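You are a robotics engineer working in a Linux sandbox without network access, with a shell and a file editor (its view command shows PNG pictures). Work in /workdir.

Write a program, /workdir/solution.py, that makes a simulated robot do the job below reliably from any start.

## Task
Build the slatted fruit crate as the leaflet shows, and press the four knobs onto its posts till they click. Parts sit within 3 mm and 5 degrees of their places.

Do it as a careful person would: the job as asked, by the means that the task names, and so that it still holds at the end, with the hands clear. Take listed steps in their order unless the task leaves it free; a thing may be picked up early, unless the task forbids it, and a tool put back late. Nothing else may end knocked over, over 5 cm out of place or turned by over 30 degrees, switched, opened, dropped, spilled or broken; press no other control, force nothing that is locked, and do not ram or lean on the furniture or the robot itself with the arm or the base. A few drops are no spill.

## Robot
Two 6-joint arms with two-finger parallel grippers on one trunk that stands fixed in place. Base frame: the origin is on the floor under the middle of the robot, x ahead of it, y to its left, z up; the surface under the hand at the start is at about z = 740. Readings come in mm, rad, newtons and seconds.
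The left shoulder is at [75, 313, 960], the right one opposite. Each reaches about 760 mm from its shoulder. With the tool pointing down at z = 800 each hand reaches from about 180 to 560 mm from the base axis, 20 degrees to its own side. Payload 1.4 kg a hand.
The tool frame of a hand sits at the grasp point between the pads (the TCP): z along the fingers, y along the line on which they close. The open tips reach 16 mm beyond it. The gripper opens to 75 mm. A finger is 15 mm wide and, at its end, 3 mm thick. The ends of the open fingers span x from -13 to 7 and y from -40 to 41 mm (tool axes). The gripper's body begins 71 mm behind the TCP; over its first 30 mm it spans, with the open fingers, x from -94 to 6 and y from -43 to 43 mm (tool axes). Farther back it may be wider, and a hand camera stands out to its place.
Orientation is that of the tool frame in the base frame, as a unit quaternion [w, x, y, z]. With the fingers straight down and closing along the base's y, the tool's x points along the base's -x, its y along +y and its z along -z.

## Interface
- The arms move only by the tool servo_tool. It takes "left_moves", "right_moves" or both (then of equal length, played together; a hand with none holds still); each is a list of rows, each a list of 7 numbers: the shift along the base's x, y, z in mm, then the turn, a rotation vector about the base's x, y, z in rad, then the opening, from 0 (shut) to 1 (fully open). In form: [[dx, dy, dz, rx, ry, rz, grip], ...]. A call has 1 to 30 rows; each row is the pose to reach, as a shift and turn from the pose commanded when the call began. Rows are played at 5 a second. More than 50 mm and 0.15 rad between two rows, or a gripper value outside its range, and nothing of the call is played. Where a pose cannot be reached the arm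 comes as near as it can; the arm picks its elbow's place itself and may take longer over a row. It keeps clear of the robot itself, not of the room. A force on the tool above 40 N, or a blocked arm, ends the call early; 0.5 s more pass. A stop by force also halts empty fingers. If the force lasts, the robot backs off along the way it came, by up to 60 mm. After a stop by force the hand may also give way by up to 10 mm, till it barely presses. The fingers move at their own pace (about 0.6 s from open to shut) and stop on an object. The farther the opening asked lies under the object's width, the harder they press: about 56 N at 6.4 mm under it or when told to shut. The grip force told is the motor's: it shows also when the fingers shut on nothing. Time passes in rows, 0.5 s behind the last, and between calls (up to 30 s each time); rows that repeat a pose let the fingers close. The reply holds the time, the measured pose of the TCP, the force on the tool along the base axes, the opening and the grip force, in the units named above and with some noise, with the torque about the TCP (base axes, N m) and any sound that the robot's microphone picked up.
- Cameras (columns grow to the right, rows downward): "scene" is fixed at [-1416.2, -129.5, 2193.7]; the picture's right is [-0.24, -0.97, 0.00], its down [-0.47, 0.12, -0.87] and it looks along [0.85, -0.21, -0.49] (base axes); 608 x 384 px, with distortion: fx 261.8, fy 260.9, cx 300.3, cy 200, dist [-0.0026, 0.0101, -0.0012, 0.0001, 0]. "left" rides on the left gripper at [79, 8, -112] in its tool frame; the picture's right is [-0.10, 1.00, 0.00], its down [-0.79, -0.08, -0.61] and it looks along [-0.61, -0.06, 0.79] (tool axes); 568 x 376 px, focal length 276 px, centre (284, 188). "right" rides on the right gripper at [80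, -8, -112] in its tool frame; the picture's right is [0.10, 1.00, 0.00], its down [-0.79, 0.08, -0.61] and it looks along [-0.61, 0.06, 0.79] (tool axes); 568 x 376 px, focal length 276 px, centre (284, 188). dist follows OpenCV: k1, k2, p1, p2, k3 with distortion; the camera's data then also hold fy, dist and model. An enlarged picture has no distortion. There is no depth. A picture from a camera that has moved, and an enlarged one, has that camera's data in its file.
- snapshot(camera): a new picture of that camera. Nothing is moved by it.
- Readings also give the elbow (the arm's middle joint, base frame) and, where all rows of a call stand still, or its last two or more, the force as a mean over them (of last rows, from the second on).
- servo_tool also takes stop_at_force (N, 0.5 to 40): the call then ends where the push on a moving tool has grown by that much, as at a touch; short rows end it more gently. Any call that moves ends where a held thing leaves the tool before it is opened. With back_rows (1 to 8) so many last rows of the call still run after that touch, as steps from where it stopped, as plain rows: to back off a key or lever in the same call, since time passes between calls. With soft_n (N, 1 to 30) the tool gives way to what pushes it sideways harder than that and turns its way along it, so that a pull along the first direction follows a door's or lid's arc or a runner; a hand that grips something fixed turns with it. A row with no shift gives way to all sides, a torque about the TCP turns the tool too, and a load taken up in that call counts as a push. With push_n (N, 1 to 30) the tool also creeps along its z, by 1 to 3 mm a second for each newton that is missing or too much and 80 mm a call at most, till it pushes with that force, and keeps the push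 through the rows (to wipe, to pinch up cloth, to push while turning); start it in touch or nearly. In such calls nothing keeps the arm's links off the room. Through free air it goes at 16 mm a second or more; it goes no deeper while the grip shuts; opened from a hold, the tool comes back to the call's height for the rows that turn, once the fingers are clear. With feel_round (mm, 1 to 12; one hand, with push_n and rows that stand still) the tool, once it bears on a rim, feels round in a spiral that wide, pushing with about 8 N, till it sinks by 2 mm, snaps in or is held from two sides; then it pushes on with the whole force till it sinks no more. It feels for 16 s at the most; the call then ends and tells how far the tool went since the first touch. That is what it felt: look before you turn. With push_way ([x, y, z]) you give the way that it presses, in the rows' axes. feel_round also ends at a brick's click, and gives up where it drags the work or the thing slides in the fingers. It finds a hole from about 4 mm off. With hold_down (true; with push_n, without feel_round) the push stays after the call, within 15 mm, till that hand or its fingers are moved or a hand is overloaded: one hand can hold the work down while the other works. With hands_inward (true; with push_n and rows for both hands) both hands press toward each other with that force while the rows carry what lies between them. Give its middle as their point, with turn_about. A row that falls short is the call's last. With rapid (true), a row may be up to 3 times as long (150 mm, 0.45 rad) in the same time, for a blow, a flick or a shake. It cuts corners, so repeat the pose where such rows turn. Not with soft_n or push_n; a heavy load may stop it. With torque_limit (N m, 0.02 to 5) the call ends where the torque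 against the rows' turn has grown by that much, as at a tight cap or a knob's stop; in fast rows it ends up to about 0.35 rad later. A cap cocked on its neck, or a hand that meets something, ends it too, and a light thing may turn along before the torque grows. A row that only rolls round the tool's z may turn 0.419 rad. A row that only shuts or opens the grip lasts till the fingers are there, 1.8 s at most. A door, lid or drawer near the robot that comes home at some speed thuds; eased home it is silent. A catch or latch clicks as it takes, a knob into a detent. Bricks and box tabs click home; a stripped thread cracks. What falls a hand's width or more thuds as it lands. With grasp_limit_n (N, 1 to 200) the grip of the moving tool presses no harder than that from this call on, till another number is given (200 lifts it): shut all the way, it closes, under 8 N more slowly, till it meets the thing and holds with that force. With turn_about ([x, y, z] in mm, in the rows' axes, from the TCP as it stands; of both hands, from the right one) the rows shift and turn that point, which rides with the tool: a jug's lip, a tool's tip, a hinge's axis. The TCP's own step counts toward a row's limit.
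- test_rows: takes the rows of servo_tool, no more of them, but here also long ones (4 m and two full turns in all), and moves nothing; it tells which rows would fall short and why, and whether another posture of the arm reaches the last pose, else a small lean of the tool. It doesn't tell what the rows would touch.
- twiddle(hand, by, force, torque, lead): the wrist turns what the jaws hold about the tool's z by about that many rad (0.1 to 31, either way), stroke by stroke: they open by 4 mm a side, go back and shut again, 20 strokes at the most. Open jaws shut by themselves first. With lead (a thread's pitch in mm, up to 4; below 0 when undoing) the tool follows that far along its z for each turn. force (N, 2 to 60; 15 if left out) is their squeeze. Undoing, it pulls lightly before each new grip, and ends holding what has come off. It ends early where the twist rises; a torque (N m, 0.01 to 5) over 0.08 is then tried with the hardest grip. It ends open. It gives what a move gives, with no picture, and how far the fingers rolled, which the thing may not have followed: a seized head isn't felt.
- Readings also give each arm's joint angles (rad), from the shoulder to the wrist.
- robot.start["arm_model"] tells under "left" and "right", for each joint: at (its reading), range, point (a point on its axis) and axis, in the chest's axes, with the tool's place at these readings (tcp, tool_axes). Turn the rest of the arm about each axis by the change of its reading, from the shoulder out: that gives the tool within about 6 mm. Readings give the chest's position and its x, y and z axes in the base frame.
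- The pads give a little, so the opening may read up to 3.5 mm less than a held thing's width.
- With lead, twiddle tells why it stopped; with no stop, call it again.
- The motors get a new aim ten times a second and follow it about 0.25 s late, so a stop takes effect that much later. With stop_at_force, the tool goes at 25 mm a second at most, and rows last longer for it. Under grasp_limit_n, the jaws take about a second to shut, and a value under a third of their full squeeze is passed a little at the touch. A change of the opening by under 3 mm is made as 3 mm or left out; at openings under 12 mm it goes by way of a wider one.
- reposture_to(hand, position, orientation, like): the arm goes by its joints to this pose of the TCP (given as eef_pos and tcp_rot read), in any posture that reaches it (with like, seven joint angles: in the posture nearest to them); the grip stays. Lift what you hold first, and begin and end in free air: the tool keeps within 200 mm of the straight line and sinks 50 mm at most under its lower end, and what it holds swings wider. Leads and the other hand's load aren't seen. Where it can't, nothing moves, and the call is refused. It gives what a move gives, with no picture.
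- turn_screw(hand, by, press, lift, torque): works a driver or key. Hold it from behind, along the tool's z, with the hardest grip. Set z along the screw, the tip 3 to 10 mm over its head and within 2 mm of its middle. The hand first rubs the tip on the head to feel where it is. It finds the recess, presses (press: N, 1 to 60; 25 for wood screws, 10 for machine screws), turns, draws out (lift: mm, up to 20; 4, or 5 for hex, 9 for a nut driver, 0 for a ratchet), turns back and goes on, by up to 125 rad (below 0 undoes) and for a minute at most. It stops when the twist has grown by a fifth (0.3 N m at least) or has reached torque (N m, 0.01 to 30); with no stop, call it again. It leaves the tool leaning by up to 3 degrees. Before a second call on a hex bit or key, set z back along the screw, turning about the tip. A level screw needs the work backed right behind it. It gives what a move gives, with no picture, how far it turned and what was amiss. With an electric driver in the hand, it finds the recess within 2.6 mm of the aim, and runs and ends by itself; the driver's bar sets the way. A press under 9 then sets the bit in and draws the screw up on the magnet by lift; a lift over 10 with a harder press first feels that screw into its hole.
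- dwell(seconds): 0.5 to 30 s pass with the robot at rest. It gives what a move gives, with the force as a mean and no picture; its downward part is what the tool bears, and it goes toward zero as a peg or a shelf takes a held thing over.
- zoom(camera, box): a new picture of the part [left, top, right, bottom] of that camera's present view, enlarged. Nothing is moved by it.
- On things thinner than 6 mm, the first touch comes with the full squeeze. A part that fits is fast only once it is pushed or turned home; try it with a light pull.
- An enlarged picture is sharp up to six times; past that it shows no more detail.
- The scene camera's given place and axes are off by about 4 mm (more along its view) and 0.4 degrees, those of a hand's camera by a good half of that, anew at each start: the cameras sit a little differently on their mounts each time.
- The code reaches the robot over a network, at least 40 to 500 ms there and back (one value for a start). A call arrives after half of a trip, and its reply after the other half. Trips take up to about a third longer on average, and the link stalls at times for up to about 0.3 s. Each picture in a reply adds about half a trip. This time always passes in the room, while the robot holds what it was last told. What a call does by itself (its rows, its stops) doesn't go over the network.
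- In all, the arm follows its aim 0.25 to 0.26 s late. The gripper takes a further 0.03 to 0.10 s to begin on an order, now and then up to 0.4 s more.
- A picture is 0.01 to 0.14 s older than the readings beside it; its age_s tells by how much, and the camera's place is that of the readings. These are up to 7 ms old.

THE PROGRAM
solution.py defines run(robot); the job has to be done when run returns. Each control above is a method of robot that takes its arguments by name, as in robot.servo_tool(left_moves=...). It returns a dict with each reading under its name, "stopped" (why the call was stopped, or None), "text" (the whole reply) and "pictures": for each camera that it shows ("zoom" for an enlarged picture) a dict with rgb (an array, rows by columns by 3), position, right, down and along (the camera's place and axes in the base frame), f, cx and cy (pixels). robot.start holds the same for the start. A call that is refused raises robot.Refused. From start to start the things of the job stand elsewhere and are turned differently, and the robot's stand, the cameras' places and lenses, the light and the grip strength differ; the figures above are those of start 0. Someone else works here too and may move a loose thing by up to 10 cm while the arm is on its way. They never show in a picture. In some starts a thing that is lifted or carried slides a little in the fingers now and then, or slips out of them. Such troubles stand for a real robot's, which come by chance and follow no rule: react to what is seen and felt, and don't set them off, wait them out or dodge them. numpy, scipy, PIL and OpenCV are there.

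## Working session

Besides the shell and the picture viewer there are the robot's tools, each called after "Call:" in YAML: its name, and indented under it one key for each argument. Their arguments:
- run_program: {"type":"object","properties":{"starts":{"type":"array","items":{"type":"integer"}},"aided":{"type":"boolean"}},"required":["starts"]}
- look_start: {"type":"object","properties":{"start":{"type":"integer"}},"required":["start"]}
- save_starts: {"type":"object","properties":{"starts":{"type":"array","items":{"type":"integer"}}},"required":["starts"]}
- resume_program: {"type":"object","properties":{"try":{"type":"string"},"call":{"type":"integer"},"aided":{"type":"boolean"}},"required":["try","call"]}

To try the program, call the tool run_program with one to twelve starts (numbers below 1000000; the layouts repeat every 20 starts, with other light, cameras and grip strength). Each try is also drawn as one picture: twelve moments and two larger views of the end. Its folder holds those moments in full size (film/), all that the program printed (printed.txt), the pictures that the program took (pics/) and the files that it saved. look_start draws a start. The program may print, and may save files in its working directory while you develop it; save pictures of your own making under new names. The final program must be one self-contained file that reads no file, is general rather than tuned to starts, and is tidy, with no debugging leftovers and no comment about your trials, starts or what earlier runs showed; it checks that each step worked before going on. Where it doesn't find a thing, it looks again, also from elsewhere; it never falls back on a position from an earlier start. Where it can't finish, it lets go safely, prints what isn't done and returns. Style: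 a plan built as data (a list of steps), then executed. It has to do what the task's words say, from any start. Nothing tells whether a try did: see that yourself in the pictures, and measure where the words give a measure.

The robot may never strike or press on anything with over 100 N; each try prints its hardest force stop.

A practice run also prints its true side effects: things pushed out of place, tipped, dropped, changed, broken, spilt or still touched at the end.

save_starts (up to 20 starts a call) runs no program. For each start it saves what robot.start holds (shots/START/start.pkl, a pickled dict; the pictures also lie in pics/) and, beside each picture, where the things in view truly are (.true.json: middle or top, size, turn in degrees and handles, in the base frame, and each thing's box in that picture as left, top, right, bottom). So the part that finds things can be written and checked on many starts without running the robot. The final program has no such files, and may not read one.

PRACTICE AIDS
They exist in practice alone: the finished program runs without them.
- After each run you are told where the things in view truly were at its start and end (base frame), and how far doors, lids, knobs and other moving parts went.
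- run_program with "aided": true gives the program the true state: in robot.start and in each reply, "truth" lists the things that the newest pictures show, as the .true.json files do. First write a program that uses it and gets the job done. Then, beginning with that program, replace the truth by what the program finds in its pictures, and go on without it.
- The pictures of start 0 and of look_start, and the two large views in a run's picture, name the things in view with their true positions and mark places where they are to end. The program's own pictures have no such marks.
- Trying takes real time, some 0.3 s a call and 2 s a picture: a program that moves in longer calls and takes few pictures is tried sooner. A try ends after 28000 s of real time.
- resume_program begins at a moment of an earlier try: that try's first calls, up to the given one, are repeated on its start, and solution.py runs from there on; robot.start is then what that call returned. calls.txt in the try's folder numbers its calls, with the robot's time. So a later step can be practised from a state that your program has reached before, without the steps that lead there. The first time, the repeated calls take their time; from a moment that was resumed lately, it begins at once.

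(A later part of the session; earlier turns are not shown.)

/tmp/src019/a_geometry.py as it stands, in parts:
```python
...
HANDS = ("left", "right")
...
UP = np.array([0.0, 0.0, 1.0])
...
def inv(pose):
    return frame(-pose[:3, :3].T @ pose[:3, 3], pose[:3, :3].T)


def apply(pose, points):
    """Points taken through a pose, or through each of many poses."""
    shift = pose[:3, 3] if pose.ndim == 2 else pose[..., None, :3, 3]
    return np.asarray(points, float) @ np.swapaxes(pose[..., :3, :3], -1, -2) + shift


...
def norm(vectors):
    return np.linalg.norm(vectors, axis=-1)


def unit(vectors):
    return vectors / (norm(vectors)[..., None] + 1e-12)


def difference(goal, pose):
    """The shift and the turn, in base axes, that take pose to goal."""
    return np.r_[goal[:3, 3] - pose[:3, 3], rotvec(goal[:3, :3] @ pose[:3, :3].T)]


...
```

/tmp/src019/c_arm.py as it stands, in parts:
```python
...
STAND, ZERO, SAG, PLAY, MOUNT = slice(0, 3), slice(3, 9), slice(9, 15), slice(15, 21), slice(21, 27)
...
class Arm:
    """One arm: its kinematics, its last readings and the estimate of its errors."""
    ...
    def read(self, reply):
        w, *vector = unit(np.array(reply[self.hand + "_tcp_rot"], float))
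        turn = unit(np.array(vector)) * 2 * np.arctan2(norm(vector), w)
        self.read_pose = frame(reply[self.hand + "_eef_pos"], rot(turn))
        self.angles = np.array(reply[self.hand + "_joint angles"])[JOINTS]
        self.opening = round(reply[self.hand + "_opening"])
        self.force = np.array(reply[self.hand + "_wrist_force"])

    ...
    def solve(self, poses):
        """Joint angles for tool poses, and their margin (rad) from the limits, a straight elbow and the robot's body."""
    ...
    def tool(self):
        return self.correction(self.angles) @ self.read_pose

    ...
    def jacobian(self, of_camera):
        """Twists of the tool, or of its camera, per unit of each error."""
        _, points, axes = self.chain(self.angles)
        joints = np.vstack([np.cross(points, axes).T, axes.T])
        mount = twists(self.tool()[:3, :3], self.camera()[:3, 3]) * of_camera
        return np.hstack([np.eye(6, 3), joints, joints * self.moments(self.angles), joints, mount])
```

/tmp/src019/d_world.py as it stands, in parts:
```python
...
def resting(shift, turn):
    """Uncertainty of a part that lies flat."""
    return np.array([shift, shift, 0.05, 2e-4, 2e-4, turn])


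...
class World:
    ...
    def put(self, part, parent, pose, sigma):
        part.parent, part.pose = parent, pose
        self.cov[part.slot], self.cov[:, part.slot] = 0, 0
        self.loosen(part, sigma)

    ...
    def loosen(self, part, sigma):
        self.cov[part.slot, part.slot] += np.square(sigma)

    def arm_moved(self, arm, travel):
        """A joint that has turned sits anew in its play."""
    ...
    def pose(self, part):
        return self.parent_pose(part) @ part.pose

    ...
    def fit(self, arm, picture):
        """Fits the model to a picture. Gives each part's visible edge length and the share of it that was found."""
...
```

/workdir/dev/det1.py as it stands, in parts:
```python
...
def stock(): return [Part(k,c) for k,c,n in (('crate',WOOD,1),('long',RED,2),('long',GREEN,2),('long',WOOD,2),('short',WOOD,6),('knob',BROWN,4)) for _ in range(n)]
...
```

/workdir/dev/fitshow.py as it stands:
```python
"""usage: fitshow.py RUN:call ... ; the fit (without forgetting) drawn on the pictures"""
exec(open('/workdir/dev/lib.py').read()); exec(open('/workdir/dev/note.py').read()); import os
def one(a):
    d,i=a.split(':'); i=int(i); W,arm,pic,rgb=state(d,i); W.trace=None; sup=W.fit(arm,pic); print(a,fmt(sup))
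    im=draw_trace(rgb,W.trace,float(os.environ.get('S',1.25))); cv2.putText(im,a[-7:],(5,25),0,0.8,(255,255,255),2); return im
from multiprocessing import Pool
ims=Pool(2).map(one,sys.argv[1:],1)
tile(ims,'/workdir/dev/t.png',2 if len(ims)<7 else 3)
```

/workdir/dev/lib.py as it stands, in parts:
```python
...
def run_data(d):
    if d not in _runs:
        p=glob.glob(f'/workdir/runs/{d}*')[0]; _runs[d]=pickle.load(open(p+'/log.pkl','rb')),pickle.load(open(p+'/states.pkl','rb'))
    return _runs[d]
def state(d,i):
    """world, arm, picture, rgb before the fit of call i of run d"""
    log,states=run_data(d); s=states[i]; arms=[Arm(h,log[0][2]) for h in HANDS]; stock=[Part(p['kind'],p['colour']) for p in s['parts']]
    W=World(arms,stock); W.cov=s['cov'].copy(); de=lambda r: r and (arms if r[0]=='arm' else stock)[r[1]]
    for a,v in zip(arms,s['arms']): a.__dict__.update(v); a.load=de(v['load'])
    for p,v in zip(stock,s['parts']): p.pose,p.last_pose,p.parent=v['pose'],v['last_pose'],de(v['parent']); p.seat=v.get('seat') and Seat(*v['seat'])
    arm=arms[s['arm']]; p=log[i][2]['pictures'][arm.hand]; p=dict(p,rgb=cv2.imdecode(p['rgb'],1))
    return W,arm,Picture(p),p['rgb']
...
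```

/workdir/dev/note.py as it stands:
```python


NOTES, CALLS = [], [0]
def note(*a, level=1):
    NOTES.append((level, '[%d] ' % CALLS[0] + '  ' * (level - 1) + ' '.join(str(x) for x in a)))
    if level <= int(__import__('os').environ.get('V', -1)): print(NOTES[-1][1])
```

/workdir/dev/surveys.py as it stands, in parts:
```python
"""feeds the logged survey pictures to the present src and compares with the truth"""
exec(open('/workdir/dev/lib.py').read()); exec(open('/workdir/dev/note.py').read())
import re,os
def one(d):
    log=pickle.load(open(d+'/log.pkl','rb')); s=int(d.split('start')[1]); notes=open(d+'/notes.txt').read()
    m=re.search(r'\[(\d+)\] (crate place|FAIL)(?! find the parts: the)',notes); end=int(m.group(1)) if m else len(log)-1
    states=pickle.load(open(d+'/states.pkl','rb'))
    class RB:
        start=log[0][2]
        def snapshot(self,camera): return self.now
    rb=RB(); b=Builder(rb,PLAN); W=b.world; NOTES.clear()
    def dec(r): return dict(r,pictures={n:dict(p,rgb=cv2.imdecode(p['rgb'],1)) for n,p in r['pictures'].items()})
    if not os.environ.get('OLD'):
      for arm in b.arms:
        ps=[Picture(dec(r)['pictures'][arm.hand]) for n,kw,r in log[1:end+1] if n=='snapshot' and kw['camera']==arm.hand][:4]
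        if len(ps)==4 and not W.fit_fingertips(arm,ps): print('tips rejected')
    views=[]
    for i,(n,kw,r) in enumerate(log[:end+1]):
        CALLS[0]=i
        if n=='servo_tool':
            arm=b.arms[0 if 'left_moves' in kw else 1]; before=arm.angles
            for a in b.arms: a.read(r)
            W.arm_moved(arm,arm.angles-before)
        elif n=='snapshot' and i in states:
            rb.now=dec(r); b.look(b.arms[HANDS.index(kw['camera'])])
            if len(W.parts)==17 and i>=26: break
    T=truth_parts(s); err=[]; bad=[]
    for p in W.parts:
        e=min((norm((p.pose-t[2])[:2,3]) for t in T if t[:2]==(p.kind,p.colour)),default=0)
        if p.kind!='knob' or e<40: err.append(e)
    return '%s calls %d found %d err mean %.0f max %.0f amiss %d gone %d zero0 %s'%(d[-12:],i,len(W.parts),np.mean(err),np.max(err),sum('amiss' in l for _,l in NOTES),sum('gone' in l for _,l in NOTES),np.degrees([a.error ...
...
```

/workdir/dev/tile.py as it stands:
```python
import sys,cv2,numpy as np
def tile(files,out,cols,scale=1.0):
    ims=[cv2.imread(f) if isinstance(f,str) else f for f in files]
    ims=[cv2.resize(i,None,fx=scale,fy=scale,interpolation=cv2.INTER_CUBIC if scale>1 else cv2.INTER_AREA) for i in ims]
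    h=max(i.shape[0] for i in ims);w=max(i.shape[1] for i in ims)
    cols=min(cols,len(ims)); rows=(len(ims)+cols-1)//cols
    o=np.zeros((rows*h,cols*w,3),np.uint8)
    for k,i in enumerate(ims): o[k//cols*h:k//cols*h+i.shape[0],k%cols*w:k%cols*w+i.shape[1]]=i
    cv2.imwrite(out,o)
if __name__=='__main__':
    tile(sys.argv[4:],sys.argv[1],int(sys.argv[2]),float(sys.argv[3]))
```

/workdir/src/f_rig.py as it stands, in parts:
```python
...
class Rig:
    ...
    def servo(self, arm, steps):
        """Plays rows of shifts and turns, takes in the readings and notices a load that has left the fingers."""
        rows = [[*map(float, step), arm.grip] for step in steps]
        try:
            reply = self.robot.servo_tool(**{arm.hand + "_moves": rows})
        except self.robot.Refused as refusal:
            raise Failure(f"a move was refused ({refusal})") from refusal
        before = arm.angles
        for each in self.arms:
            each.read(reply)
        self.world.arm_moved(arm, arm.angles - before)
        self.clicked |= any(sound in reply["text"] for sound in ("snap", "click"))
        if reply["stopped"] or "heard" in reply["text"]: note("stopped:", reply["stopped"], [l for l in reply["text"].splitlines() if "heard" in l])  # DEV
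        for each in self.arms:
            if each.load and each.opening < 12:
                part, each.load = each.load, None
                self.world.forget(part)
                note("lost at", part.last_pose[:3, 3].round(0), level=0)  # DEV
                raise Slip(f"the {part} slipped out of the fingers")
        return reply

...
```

```bash
cd /workdir && export OMP_NUM_THREADS=1 OPENBLAS_NUM_THREADS=1 && cat > /tmp/a.py <<'E'
exec(open('/workdir/dev/lib.py').read())
log,st=run_data('019_start503')
for i in range(302,312):
    n,kw,r=log[i]
    if n=='servo_tool':
        rows=np.array(list(kw.values())[0]); print(i,len(rows),rows[-1].round(2),r['right_eef_pos'],np.round(r['right_joint angles'],2)); print('    ',r['text'][:420].replace('\n',' | '))
W,arm,pic,rgb=state('019_start503',308); print(arm.limits.T); print(arm.solve(arm.read_pose))
E
python3 /tmp/a.py; S=1.5 python3 dev/fitshow.py 019_start507:482 019_start507:484 019_start507:502 019_start507:504 019_start509:275 019_start509:277
```

```text
302 4 [-0.18  0.01 54.87 -0.    0.   -0.    0.48] [242.7, -338.7, 815.2] [ 0.07 -0.06  0.    2.61  0.62  1.61 -1.5 ]
     time_s: 436.9 | left_eef_pos: [235.7, 393.3, 979.0] | left_tcp_rot: [0.044, -0.328, 0.944, 0.002] | left_wrist_force: [0.5, 2.5, 1.7] | left_moment: [-0.04, 0.03, -0.02] | left_opening: 36.0 | left_gripper_force: 0.0 | left_joint angles: [-0.531, -0.194, 0.0, 1.993, 1.257, 1.555, 0.14] | left_elbow: [32.9, 284.1, 1219.0] | right_eef_pos: [242.7, -338.7, 815.2] | right_tcp_rot: [-0.026, -0.707, 0.707, -0.005] | right_wrist_force: [-0.6, -1
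304 24 [-12.22 -30.26  10.05  -0.11  -0.1   -2.79   0.51] [210.3, -357.0, 823.2] [-0.29 -0.01  0.    2.52  0.66  1.62 -0.1 ]
     time_s: 441.2 | left_eef_pos: [235.7, 393.3, 979.0] | left_tcp_rot: [0.044, -0.328, 0.944, 0.002] | left_wrist_force: [1.4, 0.6, 0.9] | left_moment: [-0.01, 0.02, 0.01] | left_opening: 36.0 | left_gripper_force: 0.0 | left_joint angles: [-0.531, -0.194, 0.0, 1.993, 1.257, 1.555, 0.14] | left_elbow: [32.9, 284.1, 1219.0] | right_eef_pos: [210.3, -357.0, 823.2] | right_tcp_rot: [-0.017, 0.089, 0.996, -0.02] | right_wrist_force: [1.5, 0.3, -
305 3 [ 10.15 -12.53   0.77  -0.02  -0.01  -0.35   0.51] [210.2, -357.0, 823.2] [-0.29 -0.01  0.    2.52  0.66  1.62 -0.1 ]
     time_s: 442.0 | left_eef_pos: [235.7, 393.3, 979.0] | left_tcp_rot: [0.044, -0.328, 0.944, 0.002] | left_wrist_force: [0.7, 1.7, 0.2] | left_moment: [0.0, -0.02, -0.01] | left_opening: 36.0 | left_gripper_force: 0.1 | left_joint angles: [-0.531, -0.194, 0.0, 1.993, 1.257, 1.555, 0.14] | left_elbow: [32.9, 284.1, 1219.0] | right_eef_pos: [210.2, -357.0, 823.2] | right_tcp_rot: [-0.018, 0.092, 0.995, -0.021] | right_wrist_force: [1.0, 0.3, 
307 12 [ 28.98 -24.11 -42.93  -0.06  -0.03  -1.39   0.51] [210.2, -357.0, 823.2] [-0.29 -0.01  0.    2.52  0.66  1.62 -0.1 ]
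     time_s: 443.4 | left_eef_pos: [235.7, 393.3, 979.0] | left_tcp_rot: [0.044, -0.328, 0.944, 0.002] | left_wrist_force: [1.3, 2.0, 0.8] | left_moment: [-0.01, 0.0, -0.03] | left_opening: 36.0 | left_gripper_force: 0.0 | left_joint angles: [-0.531, -0.194, 0.0, 1.993, 1.257, 1.555, 0.14] | left_elbow: [32.9, 284.1, 1219.0] | right_eef_pos: [210.2, -357.0, 823.2] | right_tcp_rot: [-0.018, 0.092, 0.995, -0.021] | right_wrist_force: [-0.6, 1.5,
309 12 [ 28.99 -24.12 -42.97  -0.06  -0.03  -1.39   0.51] [210.2, -357.0, 823.2] [-0.29 -0.01  0.    2.52  0.66  1.62 -0.1 ]
     time_s: 444.7 | left_eef_pos: [235.7, 393.3, 979.0] | left_tcp_rot: [0.044, -0.328, 0.944, 0.002] | left_wrist_force: [1.9, 0.6, 0.9] | left_moment: [-0.02, -0.02, 0.03] | left_opening: 36.0 | left_gripper_force: 0.0 | left_joint angles: [-0.531, -0.194, 0.0, 1.993, 1.257, 1.555, 0.14] | left_elbow: [32.9, 284.1, 1219.0] | right_eef_pos: [210.2, -357.0, 823.2] | right_tcp_rot: [-0.018, 0.092, 0.995, -0.021] | right_wrist_force: [0.4, 1.2,
311 12 [ 29.01 -24.13 -43.01  -0.06  -0.03  -1.39   0.51] [210.2, -357.0, 823.2] [-0.29 -0.01  0.    2.52  0.66  1.62 -0.1 ]
     time_s: 445.9 | left_eef_pos: [235.7, 393.3, 979.0] | left_tcp_rot: [0.044, -0.328, 0.944, 0.002] | left_wrist_force: [0.7, 1.2, 1.1] | left_moment: [-0.01, 0.0, -0.01] | left_opening: 36.0 | left_gripper_force: 0.0 | left_joint angles: [-0.531, -0.194, 0.0, 1.993, 1.257, 1.555, 0.14] | left_elbow: [32.9, 284.1, 1219.0] | right_eef_pos: [210.2, -357.0, 823.2] | right_tcp_rot: [-0.018, 0.092, 0.995, -0.021] | right_wrist_force: [-0.2, 0.6,
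[[-2.58 -1.54  0.03 -1.54  0.03 -2.06]
 [ 3.02  2.06  3.05  1.54  3.11  2.06]]
(array([-0.29, -0.01,  2.52,  0.66,  1.62, -0.1 ]), np.float64(0.18104139471840522))
019_start507:482 c82 l95 l99 l100 s100 s91 s97 k100 k100 k100
019_start507:502 c73 l98 l98 l100 s98 s85 s99 k100 k100
019_start509:275 c87 l99 l98 s89 s86 k100 k100 k91
019_start509:277 c83 l99 l96 s95 s84 s92 k100 k100 k100
```

View /workdir/dev/t.png

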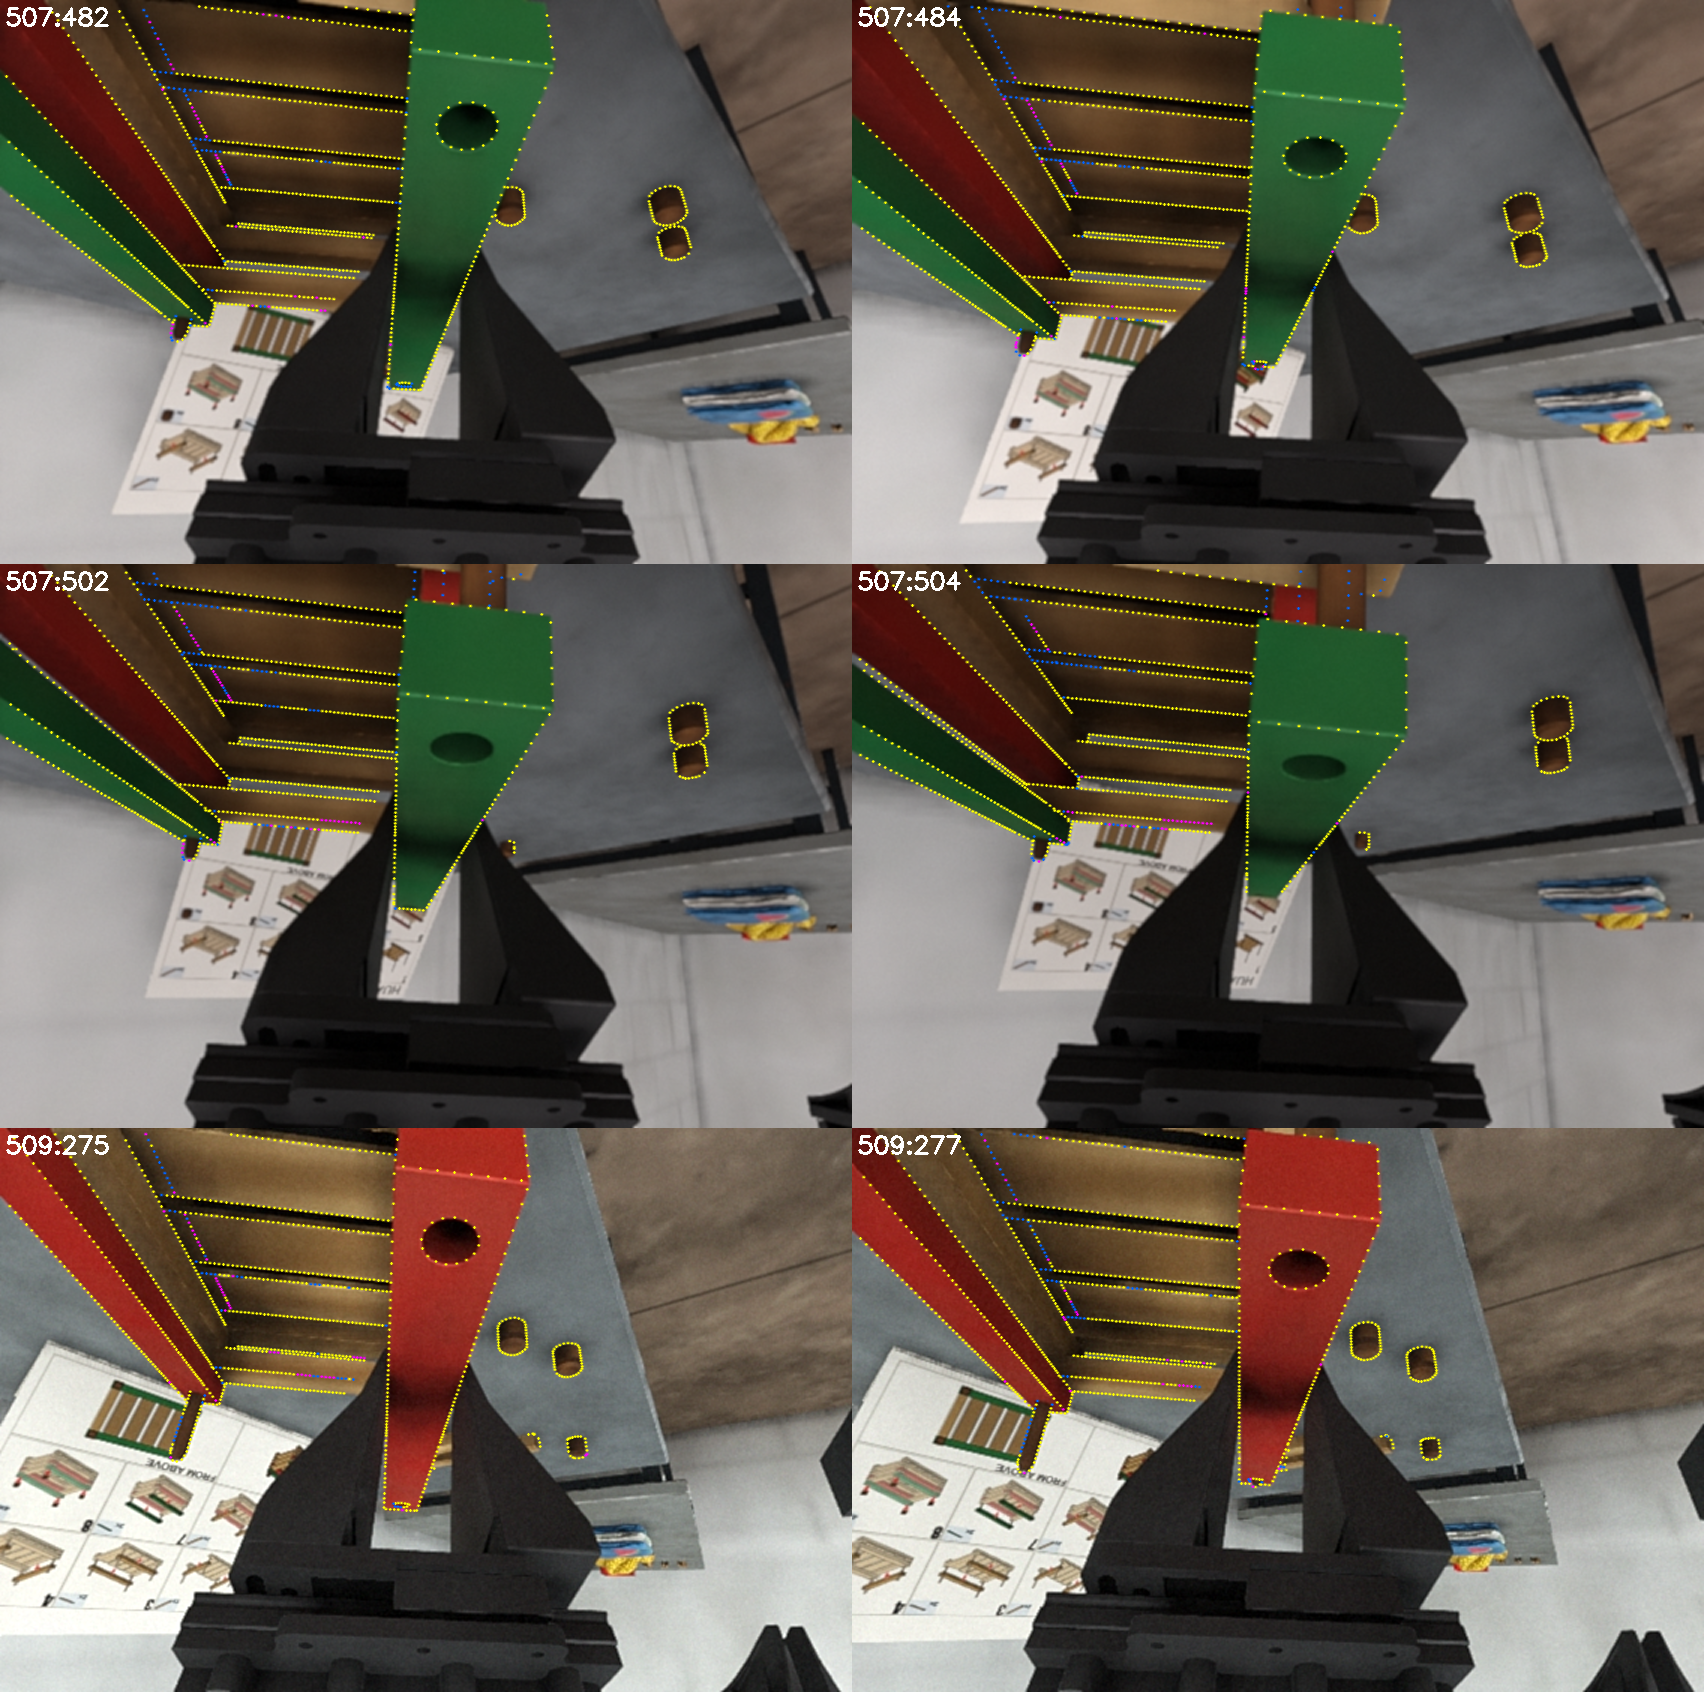

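```bash
cd /workdir && export OMP_NUM_THREADS=1 OPENBLAS_NUM_THREADS=1 && cat > dev/entries.py <<'E'
import re,sys,glob,numpy as np,collections
np.set_printoptions(precision=2,suppress=True,linewidth=200)
rows=[]
for d in sorted(sum((glob.glob('/workdir/runs/'+a+'*') for a in sys.argv[1:]),[])):
    take=None; n=0
    for l in open(d+'/notes.txt'):
        if ' take ' in l: take=l; n=0
        if 'line up' in l: lu=np.array(re.search(r'up \[(.*?)\]',l).group(1).split(),float)
        if ' entered ' in l:
            o=np.array(re.search(r'entered \[(.*?)\]',l).group(1).split(),float); m=re.search(r'take (\w+) (.*?) \[.*hold \[(.*?)\] (\S+)',take)
            rows.append(dict(run=d[-3:],call=l.split(']')[0][1:],arm=m.group(1),part=m.group(2),hold=(float(m.group(3).split()[0]),float(m.group(4))),n=n,o=o,lu=lu)); n+=1
for part in sorted({r['part'] for r in rows}):
    R=[r for r in rows if r['part']==part and r['n']==0]; ok=[r for r in R if r['o'][2::3].max()<-4.5]
    O=np.array([r['o'] for r in ok]); print(part,len(R),'first failed',len(R)-len(ok),'mean',O.mean(0),'sd',O.std(0),'max',np.abs(O).max(0))
    print('    ',collections.Counter(r['hold'] for r in R).most_common(5))
for r in rows:
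    if r['o'][2::3].max()>=-4.5 or r['n'] or np.abs(np.delete(r['o'],np.s_[2::3])).max()>2: print(r['run'],r['call'],r['arm'],r['part'],r['hold'],r['n'],r['lu'],r['o'])
E
python3 dev/entries.py 019; python3 - <<'E'
exec(open('/workdir/dev/lib.py').read())
log,st=run_data('019_start503')
for i in (304,305,307):
    t=log[i][2]['text']; print(i,log[i][2]['stopped'],[l for l in t.splitlines() if not l.startswith(('left_','right_','chest','time'))])
E
```

```text
knob 48 first failed 2 mean [-0.04 -0.16 -8.45] sd [0.7  0.59 1.38] max [ 1.6  1.5 11.4]
     [((1.0, 0.0), 12), ((-1.0, 0.3), 12), ((-3.0, 0.6), 10), ((-2.0, 0.45), 7), ((-0.0, 0.15), 7)]
long green slat 25 first failed 1 mean [  0.18  -0.01 -10.4    0.18   0.11 -10.67] sd [0.61 0.71 0.94 0.61 0.74 1.31] max [ 1.2  2.  12.1  1.2  1.7 13.9]
     [((-73.0, 0.0), 13), ((-70.0, 0.15), 5), ((-55.0, 0.45), 4), ((-65.0, 0.3), 2), ((-47.0, 0.6), 1)]
long plain slat 24 first failed 0 mean [  0.05   0.02 -11.78   0.04  -0.07 -11.83] sd [0.5  0.49 1.11 0.5  0.58 1.53] max [ 1.   0.9 14.   1.   1.2 14.6]
     [((-73.0, 0.0), 14), ((-70.0, 0.15), 7), ((-55.0, 0.45), 3)]
long red slat 25 first failed 1 mean [  0.22   0.11 -11.23   0.22   0.21 -11.3 ] sd [0.46 0.46 1.04 0.46 0.54 1.39] max [ 1.4  0.9 13.4  1.4  1.1 14.1]
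     [((-73.0, 0.0), 12), ((-70.0, 0.15), 7), ((-55.0, 0.45), 4), ((-65.0, 0.3), 2)]
short plain slat 72 first failed 0 mean [  0.19   0.08 -11.93   0.07   0.09 -11.95] sd [0.5  0.66 1.2  0.53 0.65 1.43] max [ 1.4  2.1 14.5  1.5  2.1 15.9]
     [((-35.0, 0.15), 21), ((-20.0, 0.45), 21), ((-30.0, 0.3), 14), ((-38.0, 0.0), 11), ((-12.0, 0.6), 5)]
507 484 right long green slat (-55.0, 0.45) 0 [1.  0.2 3.6 1.  0.4 3.6] [ -0.5   0.8  -1.    0.5  -0.9 -22. ]
507 494 right long green slat (-55.0, 0.45) 1 [-0.6 -0.3  4.8 -0.6  0.2  5.2] [ -0.6  -0.2  -0.8  -0.   -0.6 -16.5]
507 504 right long green slat (-55.0, 0.45) 2 [ 0.4 -0.2  4.7  0.4 -0.7  4.3] [-1.3  0.3 -0.9 -1.2 -0.5 -6.3]
507 512 right long green slat (-55.0, 0.45) 3 [ 0.5 -0.1  3.7  0.5  0.7  3.4] [-1.5  1.6 -1.3 -1.5 -0.  -6. ]
509 277 right long red slat (-55.0, 0.45) 0 [-0.6 -0.5  3.6 -0.6 -0.3  3.4] [  0.2  -0.1   0.1  -0.9   0.5 -22.2]
509 289 right long red slat (-55.0, 0.45) 1 [-0.4 -0.3  6.2 -0.4  0.1  5.8] [ -0.    2.7 -11.   -0.    2.2 -11.3]
509 297 right long red slat (-55.0, 0.45) 2 [-0.8  0.7  4.3 -0.8 -0.6  5. ] [ -0.1   0.4   0.7  -1.    0.9 -20.1]
509 305 right long red slat (-55.0, 0.45) 3 [-0.1 -0.4  4.6 -0.1 -0.   4. ] [ 1.3 -4.2 -0.9  1.3 -0.8 -5.2]
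515 367 left short plain slat (-20.0, 0.45) 0 [-0.4  0.7  4.4 -0.1  0.7  4.8] [  1.1   2.1 -12.6   0.7   2.1 -13.4]
517 471 left knob (-3.0, 0.6) 0 [-0.3 -0.3  3.4] [-0.4  0.1 -2.2]
517 477 left knob (-3.0, 0.6) 1 [-0.2  0.9  4.7] [ 0.7 -2.1 -7.8]
517 537 left knob (-3.0, 0.6) 0 [ 0.6 -0.1 -0.6] [-1.5 -1.1 -4.4]
517 545 left knob (-3.0, 0.6) 1 [-0.3  1.1  3.1] [-0.1 -1.2 -5. ]
304 None ["right hand out of reach, approached as far as the arm can: row 16 (row 16: the arm would meet the robot's body; short by 1.0 mm and 0.122 rad)", "right joints allow a turn about the tool's z of: [0.0, -1.92]", 'head pan, tilt: [-0.258, 1.101]']
305 None ["right hand out of reach, approached as far as the arm can: row 1 (row 1: the arm would meet the robot's body; short by 4.0 mm and 0.105 rad)", "right joints allow a turn about the tool's z of: [0.0, -1.92]", 'head pan, tilt: [-0.258, 1.101]']
307 None ["right hand out of reach, approached as far as the arm can: row 1 (row 1: the arm would meet the robot's body; short by 4.0 mm and 0.122 rad)", "right joints allow a turn about the tool's z of: [0.0, -1.92]", 'head pan, tilt: [-0.258, 1.101]']
```

```bash
cd /workdir && export OMP_NUM_THREADS=1 OPENBLAS_NUM_THREADS=1 && cat > /tmp/a.py <<'E'
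exec(open('/workdir/dev/lib.py').read()); exec(open('/workdir/dev/note.py').read())
for d,calls in (('019_start507',(482,502,504)),('019_start509',(275,289,295))):
  for i in calls:
    out=[]
    for mode in range(4):
        W,arm,pic,rgb=state(d,i); crate=W.stock[0]; part=arm.load
        if mode==0 and i==calls[0]:
            print('seated offsets',[tuple(difference(p.pose,p.seat.pose)[:2].round(1).tolist()) for p in W.stock if p.seat]); print('errors',np.degrees(arm.errors[ZERO]),arm.errors[MOUNT][:3],np.degrees(arm.errors[MOUNT][3:]),'hold',difference(inv(part.pose),np.eye(4)))
        if mode in(1,3): W.arm_moved(arm,np.ones(6)); W.loosen(crate,np.array([3,3,2,.01,.01,.02])); W.loosen(part,np.array([1,1,1,.02,.02,.02]))
        if mode in(2,3):
            for p in W.stock:
                if p.seat: W.put(p,crate,p.seat.pose,resting(0.5,0.004))
        sup=W.fit(arm,pic); h=apply(inv(crate.pose)@W.pose(part),part.holes-9*UP); h=np.c_[np.abs(h[:,:2])-(115,80),h[:,2]-139]
        J=W.jacobian(part)-W.jacobian(crate); p0=apply(W.pose(part),part.holes[0]); M=crate.pose[:3,:3].T@(J[:3]+np.cross(J[3:].T,p0).T)
        print(d[-3:],i,mode,h.ravel().round(1),'sd',np.sqrt(np.diag(M@W.cov@M.T)),W.scores.max().round(1))
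E
python3 /tmp/a.py
```

```text
seated offsets [(0.9, -0.3), (0.8, 0.4), (-0.3, -0.4), (1.0, -0.1), (-0.3, -0.2), (0.6, -0.2), (-0.1, -0.0), (-0.5, 0.1), (0.4, -0.1), (0.5, -0.7), (0.7, 0.5)]
errors [ 0.06 -0.2  -0.12 -1.89  0.08 -3.6 ] [ 0.5  -1.73  4.08] [-0.12  0.24 -0.06] hold [-53.85  -0.25  11.22  -0.01   2.69   0.01]
507 482 0 [ 1.  -0.2  3.6 -1.  -0.4  3.6] sd [0.19 0.27 0.28] 103.3
507 482 1 [ 0.8 -0.1  3.1 -0.8 -0.4  3.2] sd [0.23 0.4  0.35] 102.8
507 482 2 [ 0.8 -1.6  3.9 -0.8 -1.4  3.8] sd [0.21 0.32 0.34] 97.6
507 482 3 [ 1.1  0.3  4.  -1.1 -0.4  3.8] sd [0.34 0.61 0.56] 102.6
507 502 0 [ 0.4  0.2  4.7 -0.4  0.7  4.3] sd [0.19 0.27 0.21] 86.5
507 502 1 [ 0.4  0.3  4.8 -0.4  0.9  4.3] sd [0.26 0.44 0.29] 87.1
507 502 2 [ 0.4 -0.5  5.  -0.4  0.2  4.4] sd [0.21 0.29 0.24] 81.4
507 502 3 [ 0.9  2.1  5.5 -0.9  1.8  4.6] sd [0.39 0.67 0.48] 93.2
507 504 0 [-1.3 -0.3 -0.9  1.2  0.5 -6.3] sd [0.22 0.31 0.22] 90.5
507 504 1 [-1.4  0.  -1.1  1.3  1.  -7. ] sd [0.25 0.39 0.25] 93.8
507 504 2 [-0.8 -1.9 -1.   0.7  0.1 -6. ] sd [0.27 0.32 0.3 ] 88.7
507 504 3 [ 0.1 -3.8 -1.3 -0.2  0.2 -5.9] sd [0.34 0.18 0.4 ] 96.3
seated offsets [(-0.7, -0.8), (-1.4, 0.6), (-1.6, -0.3), (-0.6, -0.0), (0.4, 0.8), (0.0, 0.8), (-0.3, 0.6)]
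errors [-0.01  0.04 -0.52  2.5  -0.22 -0.66] [ 0.49  1.25 -1.64] [-0.11  0.13  0.22] hold [-53.93  -0.11  11.93  -0.02   2.69   0.  ]
509 275 0 [ 0.6 -0.5  3.6 -0.6 -0.3  3.4] sd [0.23 0.36 0.42] 93.2
509 275 1 [ 0.1  1.   4.3 -0.1  0.1  3.2] sd [0.35 0.62 0.56] 92.7
509 275 2 [ 0.5 -1.5  2.9 -0.5 -0.7  3.2] sd [0.24 0.39 0.44] 91.4
509 275 3 [ 0.2  1.3  3.9 -0.2  0.1  3.1] sd [0.42 0.73 0.72] 92.5
509 289 0 [  0.    2.7 -11.   -0.    2.2 -11.3] sd [0.26 0.42 0.4 ] 96.1
509 289 1 [ -0.4   3.5 -10.2   0.4   2.4 -11.3] sd [0.31 0.58 0.45] 97.0
509 289 2 [  0.    3.5 -12.   -0.    2.4 -11.4] sd [0.31 0.53 0.48] 95.5
509 289 3 [ -0.5   3.9 -11.1   0.4   2.4 -11.6] sd [0.41 0.72 0.61] 97.7
509 295 0 [ 0.8  0.7  4.3 -0.8 -0.6  5. ] sd [0.22 0.34 0.35] 99.1
509 295 1 [ 0.7  1.1  5.  -0.7 -0.5  5.2] sd [0.34 0.62 0.48] 98.2
509 295 2 [ 1.   2.3  3.7 -1.   0.1  5.1] sd [0.25 0.38 0.39] 95.3
509 295 3 [ 0.8  1.3  4.3 -0.8 -0.4  5. ] sd [0.44 0.77 0.66] 97.0
```

```bash
cd /workdir && export OMP_NUM_THREADS=1 OPENBLAS_NUM_THREADS=1 && cat > /tmp/a.py <<'E'
exec(open('/workdir/dev/lib.py').read())
import io,contextlib
sys.argv=['x','019']
with contextlib.redirect_stdout(io.StringIO()): exec(open('/workdir/dev/entries.py').read())
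import collections; G=collections.defaultdict(list); last=None
for r in rows:
    if r['part']=='knob' or r['o'][2::3].max()>-4.5: continue
    if r['run']!=last: st=pickle.load(open('/workdir/runs/019_start%s/states.pkl'%r['run'],'rb')); last=r['run']; log=pickle.load(open('/workdir/runs/019_start%s/log.pkl'%r['run'],'rb')); arms=[Arm(h,log[0][2]) for h in HANDS]
    s=st[int(r['call'])]; a=arms[s['arm']]; a.__dict__.update(s['arms'][s['arm']]); p=s['parts'][a.load[1]]
    rel=inv(s['parts'][0]['pose'])@a.tool()@p['pose']; out=unit(rel[:3,3]*((0,1,0) if 'long' in r['part'] else (1,0,0))); out=np.round(out)
    o=r['o'].reshape(2,3); n=sum(q['seat'] is not None for q in s['parts'])
    G[r['part'][:4],r['hold'][1]>0.4,n>=5].append([o[0]@out,o[1]@out,o[0]@np.round(rel[:3,0]),o[0]@np.round(rel[:3,1])*a.side,o[1]@np.round(rel[:3,1])*a.side])
for k in sorted(G): print(k,len(G[k]),'out near, out far, along, side near, side far: mean',np.mean(G[k],0),'sd',np.std(G[k],0))
E
python3 /tmp/a.py
```

```text
('long', False, False) 21 out near, out far, along, side near, side far: mean [ 0.    0.09  0.09 -0.1  -0.03] sd [0.44 0.57 0.48 0.43 0.58]
('long', False, True) 41 out near, out far, along, side near, side far: mean [ 0.22  0.15  0.19 -0.15 -0.13] sd [0.49 0.63 0.56 0.52 0.63]
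('long', True, False) 3 out near, out far, along, side near, side far: mean [-0.37 -0.1   0.33 -0.37 -0.1 ] sd [0.68 0.62 0.47 0.68 0.62]
('long', True, True) 8 out near, out far, along, side near, side far: mean [ 0.79  0.53  0.31 -0.39 -0.45] sd [0.99 0.93 0.36 1.2  0.97]
('shor', False, False) 25 out near, out far, along, side near, side far: mean [ 0.03  0.12 -0.02  0.14  0.25] sd [0.45 0.47 0.51 0.43 0.42]
('shor', False, True) 21 out near, out far, along, side near, side far: mean [ 0.11  0.07 -0.14  0.28  0.12] sd [0.61 0.55 0.68 0.56 0.55]
('shor', True, False) 11 out near, out far, along, side near, side far: mean [0.14 0.11 0.36 0.05 0.33] sd [0.39 0.45 0.75 0.41 0.32]
('shor', True, True) 15 out near, out far, along, side near, side far: mean [0.04 0.18 0.1  0.28 0.23] sd [0.61 0.59 0.69 0.54 0.57]
```

```bash
cd /workdir && export OMP_NUM_THREADS=1 OPENBLAS_NUM_THREADS=1 && cat > dev/shortfalls.py <<'E'
exec(open('/workdir/dev/lib.py').read()); import re,os
near=[]
for d in sorted(sum((glob.glob('/workdir/runs/'+a+'*') for a in sys.argv[1:]),[])):
    if not os.path.exists(d+'/log.pkl'): continue
    log=pickle.load(open(d+'/log.pkl','rb')); arms=[Arm(h,log[0][2]) for h in HANDS]; last=None
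    for i,(n,kw,r) in enumerate(log):
        if n!='servo_tool': continue
        a=arms[0 if 'left_moves' in kw else 1]; a.read(r); cam=apply(a.read_pose,(79,0,-112))-a.shoulder
        m=re.search(r'out of reach.*',r['text'])
        if m:
            key=tuple(a.read_pose[:3,3]//5)
            if key!=last: print(d[-3:],i,a.hand[0],a.read_pose[:3,3].round(),a.angles.round(1),'margin %.2f'%a.solve(a.read_pose)[1],'cam',round(norm(cam[:2])),round(cam[2]),re.sub(r'.*?\(row \d+: ','',m.group(0))[:75])
            last=key
        else: near.append((round(norm(cam[:2])),round(cam[2]),d[-3:],i))
print(sorted(near)[:25])
E
python3 dev/shortfalls.py 015 017 018 019 | head -70
```

```text
307 280 r [ 488. -286.  797.] [0.3 1.4 0.6 1.5 2.4 0.5] margin -0.01 cam 367 -55 joint 4 at its end (1 is at the shoulder); short by 6.0 mm and 0.0 rad)
503 304 r [ 210. -357.  823.] [-0.3 -0.   2.5  0.7  1.6 -0.1] margin 0.18 cam 86 18 the arm would meet the robot's body; short by 1.0 mm and 0.122 rad)
508 481 l [291. 363. 778.] [-0.2  0.1  2.6  0.1  1.6 -0.1] margin 0.18 cam 129 -60 the arm would meet the robot's body; short by 4.0 mm and 0.0 rad)
509 101 l [507.  27. 923.] [ 0.5  1.1  0.3  1.4  1.5 -0.1] margin 0.02 cam 416 86 the arm can't take that pose from this posture; short by 8.0 mm and 0.0 rad
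509 371 l [508.  24. 922.] [ 0.6  1.1  0.3  1.4  1.5 -0.1] margin 0.01 cam 418 85 the arm can't take that pose from this posture; short by 7.0 mm and 0.0 rad
[(86, 18, '503', 315), (86, 18, '503', 327), (86, 18, '503', 339), (86, 18, '503', 351), (86, 18, '503', 363), (86, 18, '503', 375), (86, 18, '503', 387), (92, 164, '405', 44), (94, 160, '402', 44), (95, 165, '305', 46), (95, 165, '508', 273), (95, 166, '402', 284), (95, 167, '508', 173), (96, 163, '402', 125), (96, 164, '402', 327), (96, 165, '508', 144), (97, 147, '305', 38), (97, 152, '405', 38), (97, 161, '316', 736), (97, 161, '516', 188), (97, 166, '305', 129), (97, 167, '305', 83), (98, 159, '316', 957), (98, 162, '316', 836), (98, 163, '402', 82)]
```

```bash
cd /workdir && export OMP_NUM_THREADS=1 OPENBLAS_NUM_THREADS=1 && cat > /tmp/a.py <<'E'
exec(open('/workdir/dev/lib.py').read()); import re,os
P=[]
for d in sorted(sum((glob.glob('/workdir/runs/'+a+'*') for a in ('003','004','005','006','007','008','009','01')),[])):
    if not os.path.exists(d+'/log.pkl'): continue
    try: log=pickle.load(open(d+'/log.pkl','rb')); arms=[Arm(h,log[0][2]) for h in HANDS]
    except Exception as e: continue
    for i,(n,kw,r) in enumerate(log):
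        if n!='servo_tool': continue
        for a in arms:
            if a.hand+'_moves' not in kw: continue
            a.read(r); body=any(a.hand in l and "robot's body" in l for l in r['text'].splitlines())
            P.append((d[-14:],i,body,a.read_pose,a.shoulder,a.solve(a.read_pose)[1],a.angles,np.array(kw[a.hand+'_moves'])[-1]))
pickle.dump(P,open('/tmp/P.pkl','wb'))
def f(p): return apply(p[3],(79,0,-112))-p[4]*(1,1,0)-(0,0,880)
print('body'); last=None
for p in P:
    if p[2] and (last is None or norm(f(p)-last)>5): last=f(p); print(p[0],p[1],p[3][:3,3].round(),'cam',f(p).round(),round(norm(f(p))),'m %.2f'%p[5],p[6].round(1))
print('pass'); last=None
for p in sorted((p for p in P if not p[2]),key=lambda p:norm(f(p)))[:60]:
    if last is None or norm(f(p)-last)>5: last=f(p); print(p[0],p[1],p[3][:3,3].round(),'cam',f(p).round(),round(norm(f(p))),'m %.2f'%p[5],p[6].round(1))
E
python3 /tmp/a.py | head -60
```

```text
body
s/013_start103 229 [ 196. -367.  827.] cam [ 126. -141.   62.] 200 m -0.11 [-0.1 -0.3  2.7  0.7  1.6 -1.5]
s/019_start503 304 [ 210. -357.  823.] cam [ 77. -39.  57.] 104 m 0.18 [-0.3 -0.   2.5  0.7  1.6 -0.1]
s/019_start508 481 [291. 363. 778.] cam [123.  40. -20.] 131 m 0.18 [-0.2  0.1  2.6  0.1  1.6 -0.1]
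pass
s/019_start503 661 [201. 267. 764.] cam [ 95. -30.  14.] 101 m 0.10 [0.2 0.4 2.4 0.6 1.6 0.1]
s/019_start503 315 [ 210. -357.  823.] cam [ 77. -38.  58.] 104 m 0.18 [-0.3 -0.   2.5  0.7  1.6 -0.1]
s/019_start503 659 [202. 269. 792.] cam [ 96. -27.  41.] 108 m 0.11 [0.2 0.3 2.4 0.7 1.6 0.1]
s/019_start503 664 [200. 267. 796.] cam [ 95. -30.  45.] 109 m 0.10 [0.2 0.3 2.4 0.7 1.6 0.1]
s/019_start508 479 [291. 365. 792.] cam [123.  42.  -7.] 130 m 0.24 [-0.2  0.1  2.6  0.2  1.6 -0.1]
s/019_start508 483 [291. 363. 778.] cam [123.  40. -20.] 131 m 0.18 [-0.2  0.1  2.6  0.1  1.6 -0.1]
s/019_start503 657 [204. 268. 837.] cam [ 97. -28.  86.] 132 m 0.14 [0.2 0.2 2.4 0.9 1.6 0.1]
uns/009_start7 103 [ 284. -265.  845.] cam [117.  41.  52.] 135 m 0.55 [ 0.1 -0.1  2.5  0.5  1.6  0.2]
s/019_start508 477 [291. 365. 840.] cam [124.  41.  42.] 137 m 0.51 [-0.2 -0.1  2.5  0.4  1.6 -0.1]
s/015_start208 488 [290. 362. 794.] cam [140.  -3.  -7.] 140 m 0.30 [-0.2  0.1  2.6  0.2  1.7  0.3]
s/019_start503 676 [246. 267. 762.] cam [138.  28.  -6.] 141 m 0.20 [ 0.3  0.3  2.5  0.3  1.6 -0.6]
s/019_start503 674 [247. 264. 789.] cam [139.  26.  21.] 143 m 0.33 [ 0.3  0.2  2.5  0.5  1.6 -0.6]
s/015_start208 485 [290. 362. 763.] cam [139.  -3. -37.] 144 m 0.16 [-0.2  0.2  2.6  0.   1.7  0.3]
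s/019_start500 483 [310. 338. 792.] cam [143.  27.  -3.] 145 m 0.35 [-0.2  0.1  2.5  0.2  1.5 -0. ]
s/019_start503 669 [249. 264. 764.] cam [142. -34.  12.] 147 m 0.33 [0.2 0.5 2.2 0.6 1.6 0.1]
s/015_start208 481 [292. 364. 838.] cam [142.  -1.  38.] 147 m 0.54 [-0.2 -0.1  2.5  0.4  1.7  0.3]
s/019_start500 485 [311. 338. 760.] cam [144.  27. -36.] 151 m 0.23 [-0.2  0.3  2.5  0.   1.6 -0. ]
s/019_start503 681 [247. 266. 820.] cam [139.  27.  52.] 151 m 0.33 [ 0.3  0.1  2.5  0.6  1.6 -0.6]
s/019_start500 481 [311. 340. 834.] cam [144.  30.  39.] 152 m 0.56 [-0.2  0.   2.4  0.4  1.5 -0.1]
s/019_start503 672 [243. 267. 837.] cam [135.  29.  69.] 154 m 0.33 [ 0.3  0.   2.4  0.7  1.6 -0.6]
s/019_start503 666 [253. 263. 795.] cam [147. -35.  44.] 157 m 0.45 [0.2 0.4 2.2 0.8 1.6 0.1]
s/017_start315 597 [ 283. -370.  758.] cam [133. -83. -18.] 158 m 0.22 [-0.3  0.3  2.4  0.3  1.5 -0.4]
s/017_start315 594 [ 283. -369.  792.] cam [134. -83.  16.] 158 m 0.37 [-0.3  0.2  2.4  0.4  1.5 -0.4]
s/017_start315 596 [ 283. -371.  759.] cam [133. -84. -18.] 159 m 0.22 [-0.3  0.3  2.4  0.3  1.5 -0.4]
s/017_start315 1090 [ 283. -370.  760.] cam [151. -49.  -6.] 159 m 0.33 [-0.3  0.4  2.3  0.4  1.6 -0. ]
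s/017_start315 1093 [ 281. -369.  790.] cam [150. -48.  25.] 160 m 0.46 [-0.3  0.3  2.3  0.6  1.6 -0. ]
s/017_start315 1040 [ 284. -369.  759.] cam [152. -49.  -6.] 160 m 0.34 [-0.3  0.4  2.3  0.5  1.6 -0. ]
s/017_start315 607 [ 282. -369.  789.] cam [151. -49.  24.] 160 m 0.46 [-0.3  0.3  2.3  0.6  1.6 -0. ]
s/017_start315 606 [ 284. -370.  759.] cam [152. -49.  -6.] 160 m 0.34 [-0.3  0.5  2.3  0.4  1.6 -0. ]
s/017_start315 653 [ 283. -370.  791.] cam [151. -48.  26.] 160 m 0.47 [-0.3  0.3  2.3  0.6  1.6 -0. ]
s/017_start315 793 [ 285. -369.  759.] cam [153. -48.  -7.] 160 m 0.34 [-0.3  0.4  2.3  0.4  1.6 -0. ]
s/017_start315 602 [ 282. -370.  790.] cam [150. -50.  25.] 161 m 0.46 [-0.3  0.3  2.3  0.6  1.6 -0. ]
```

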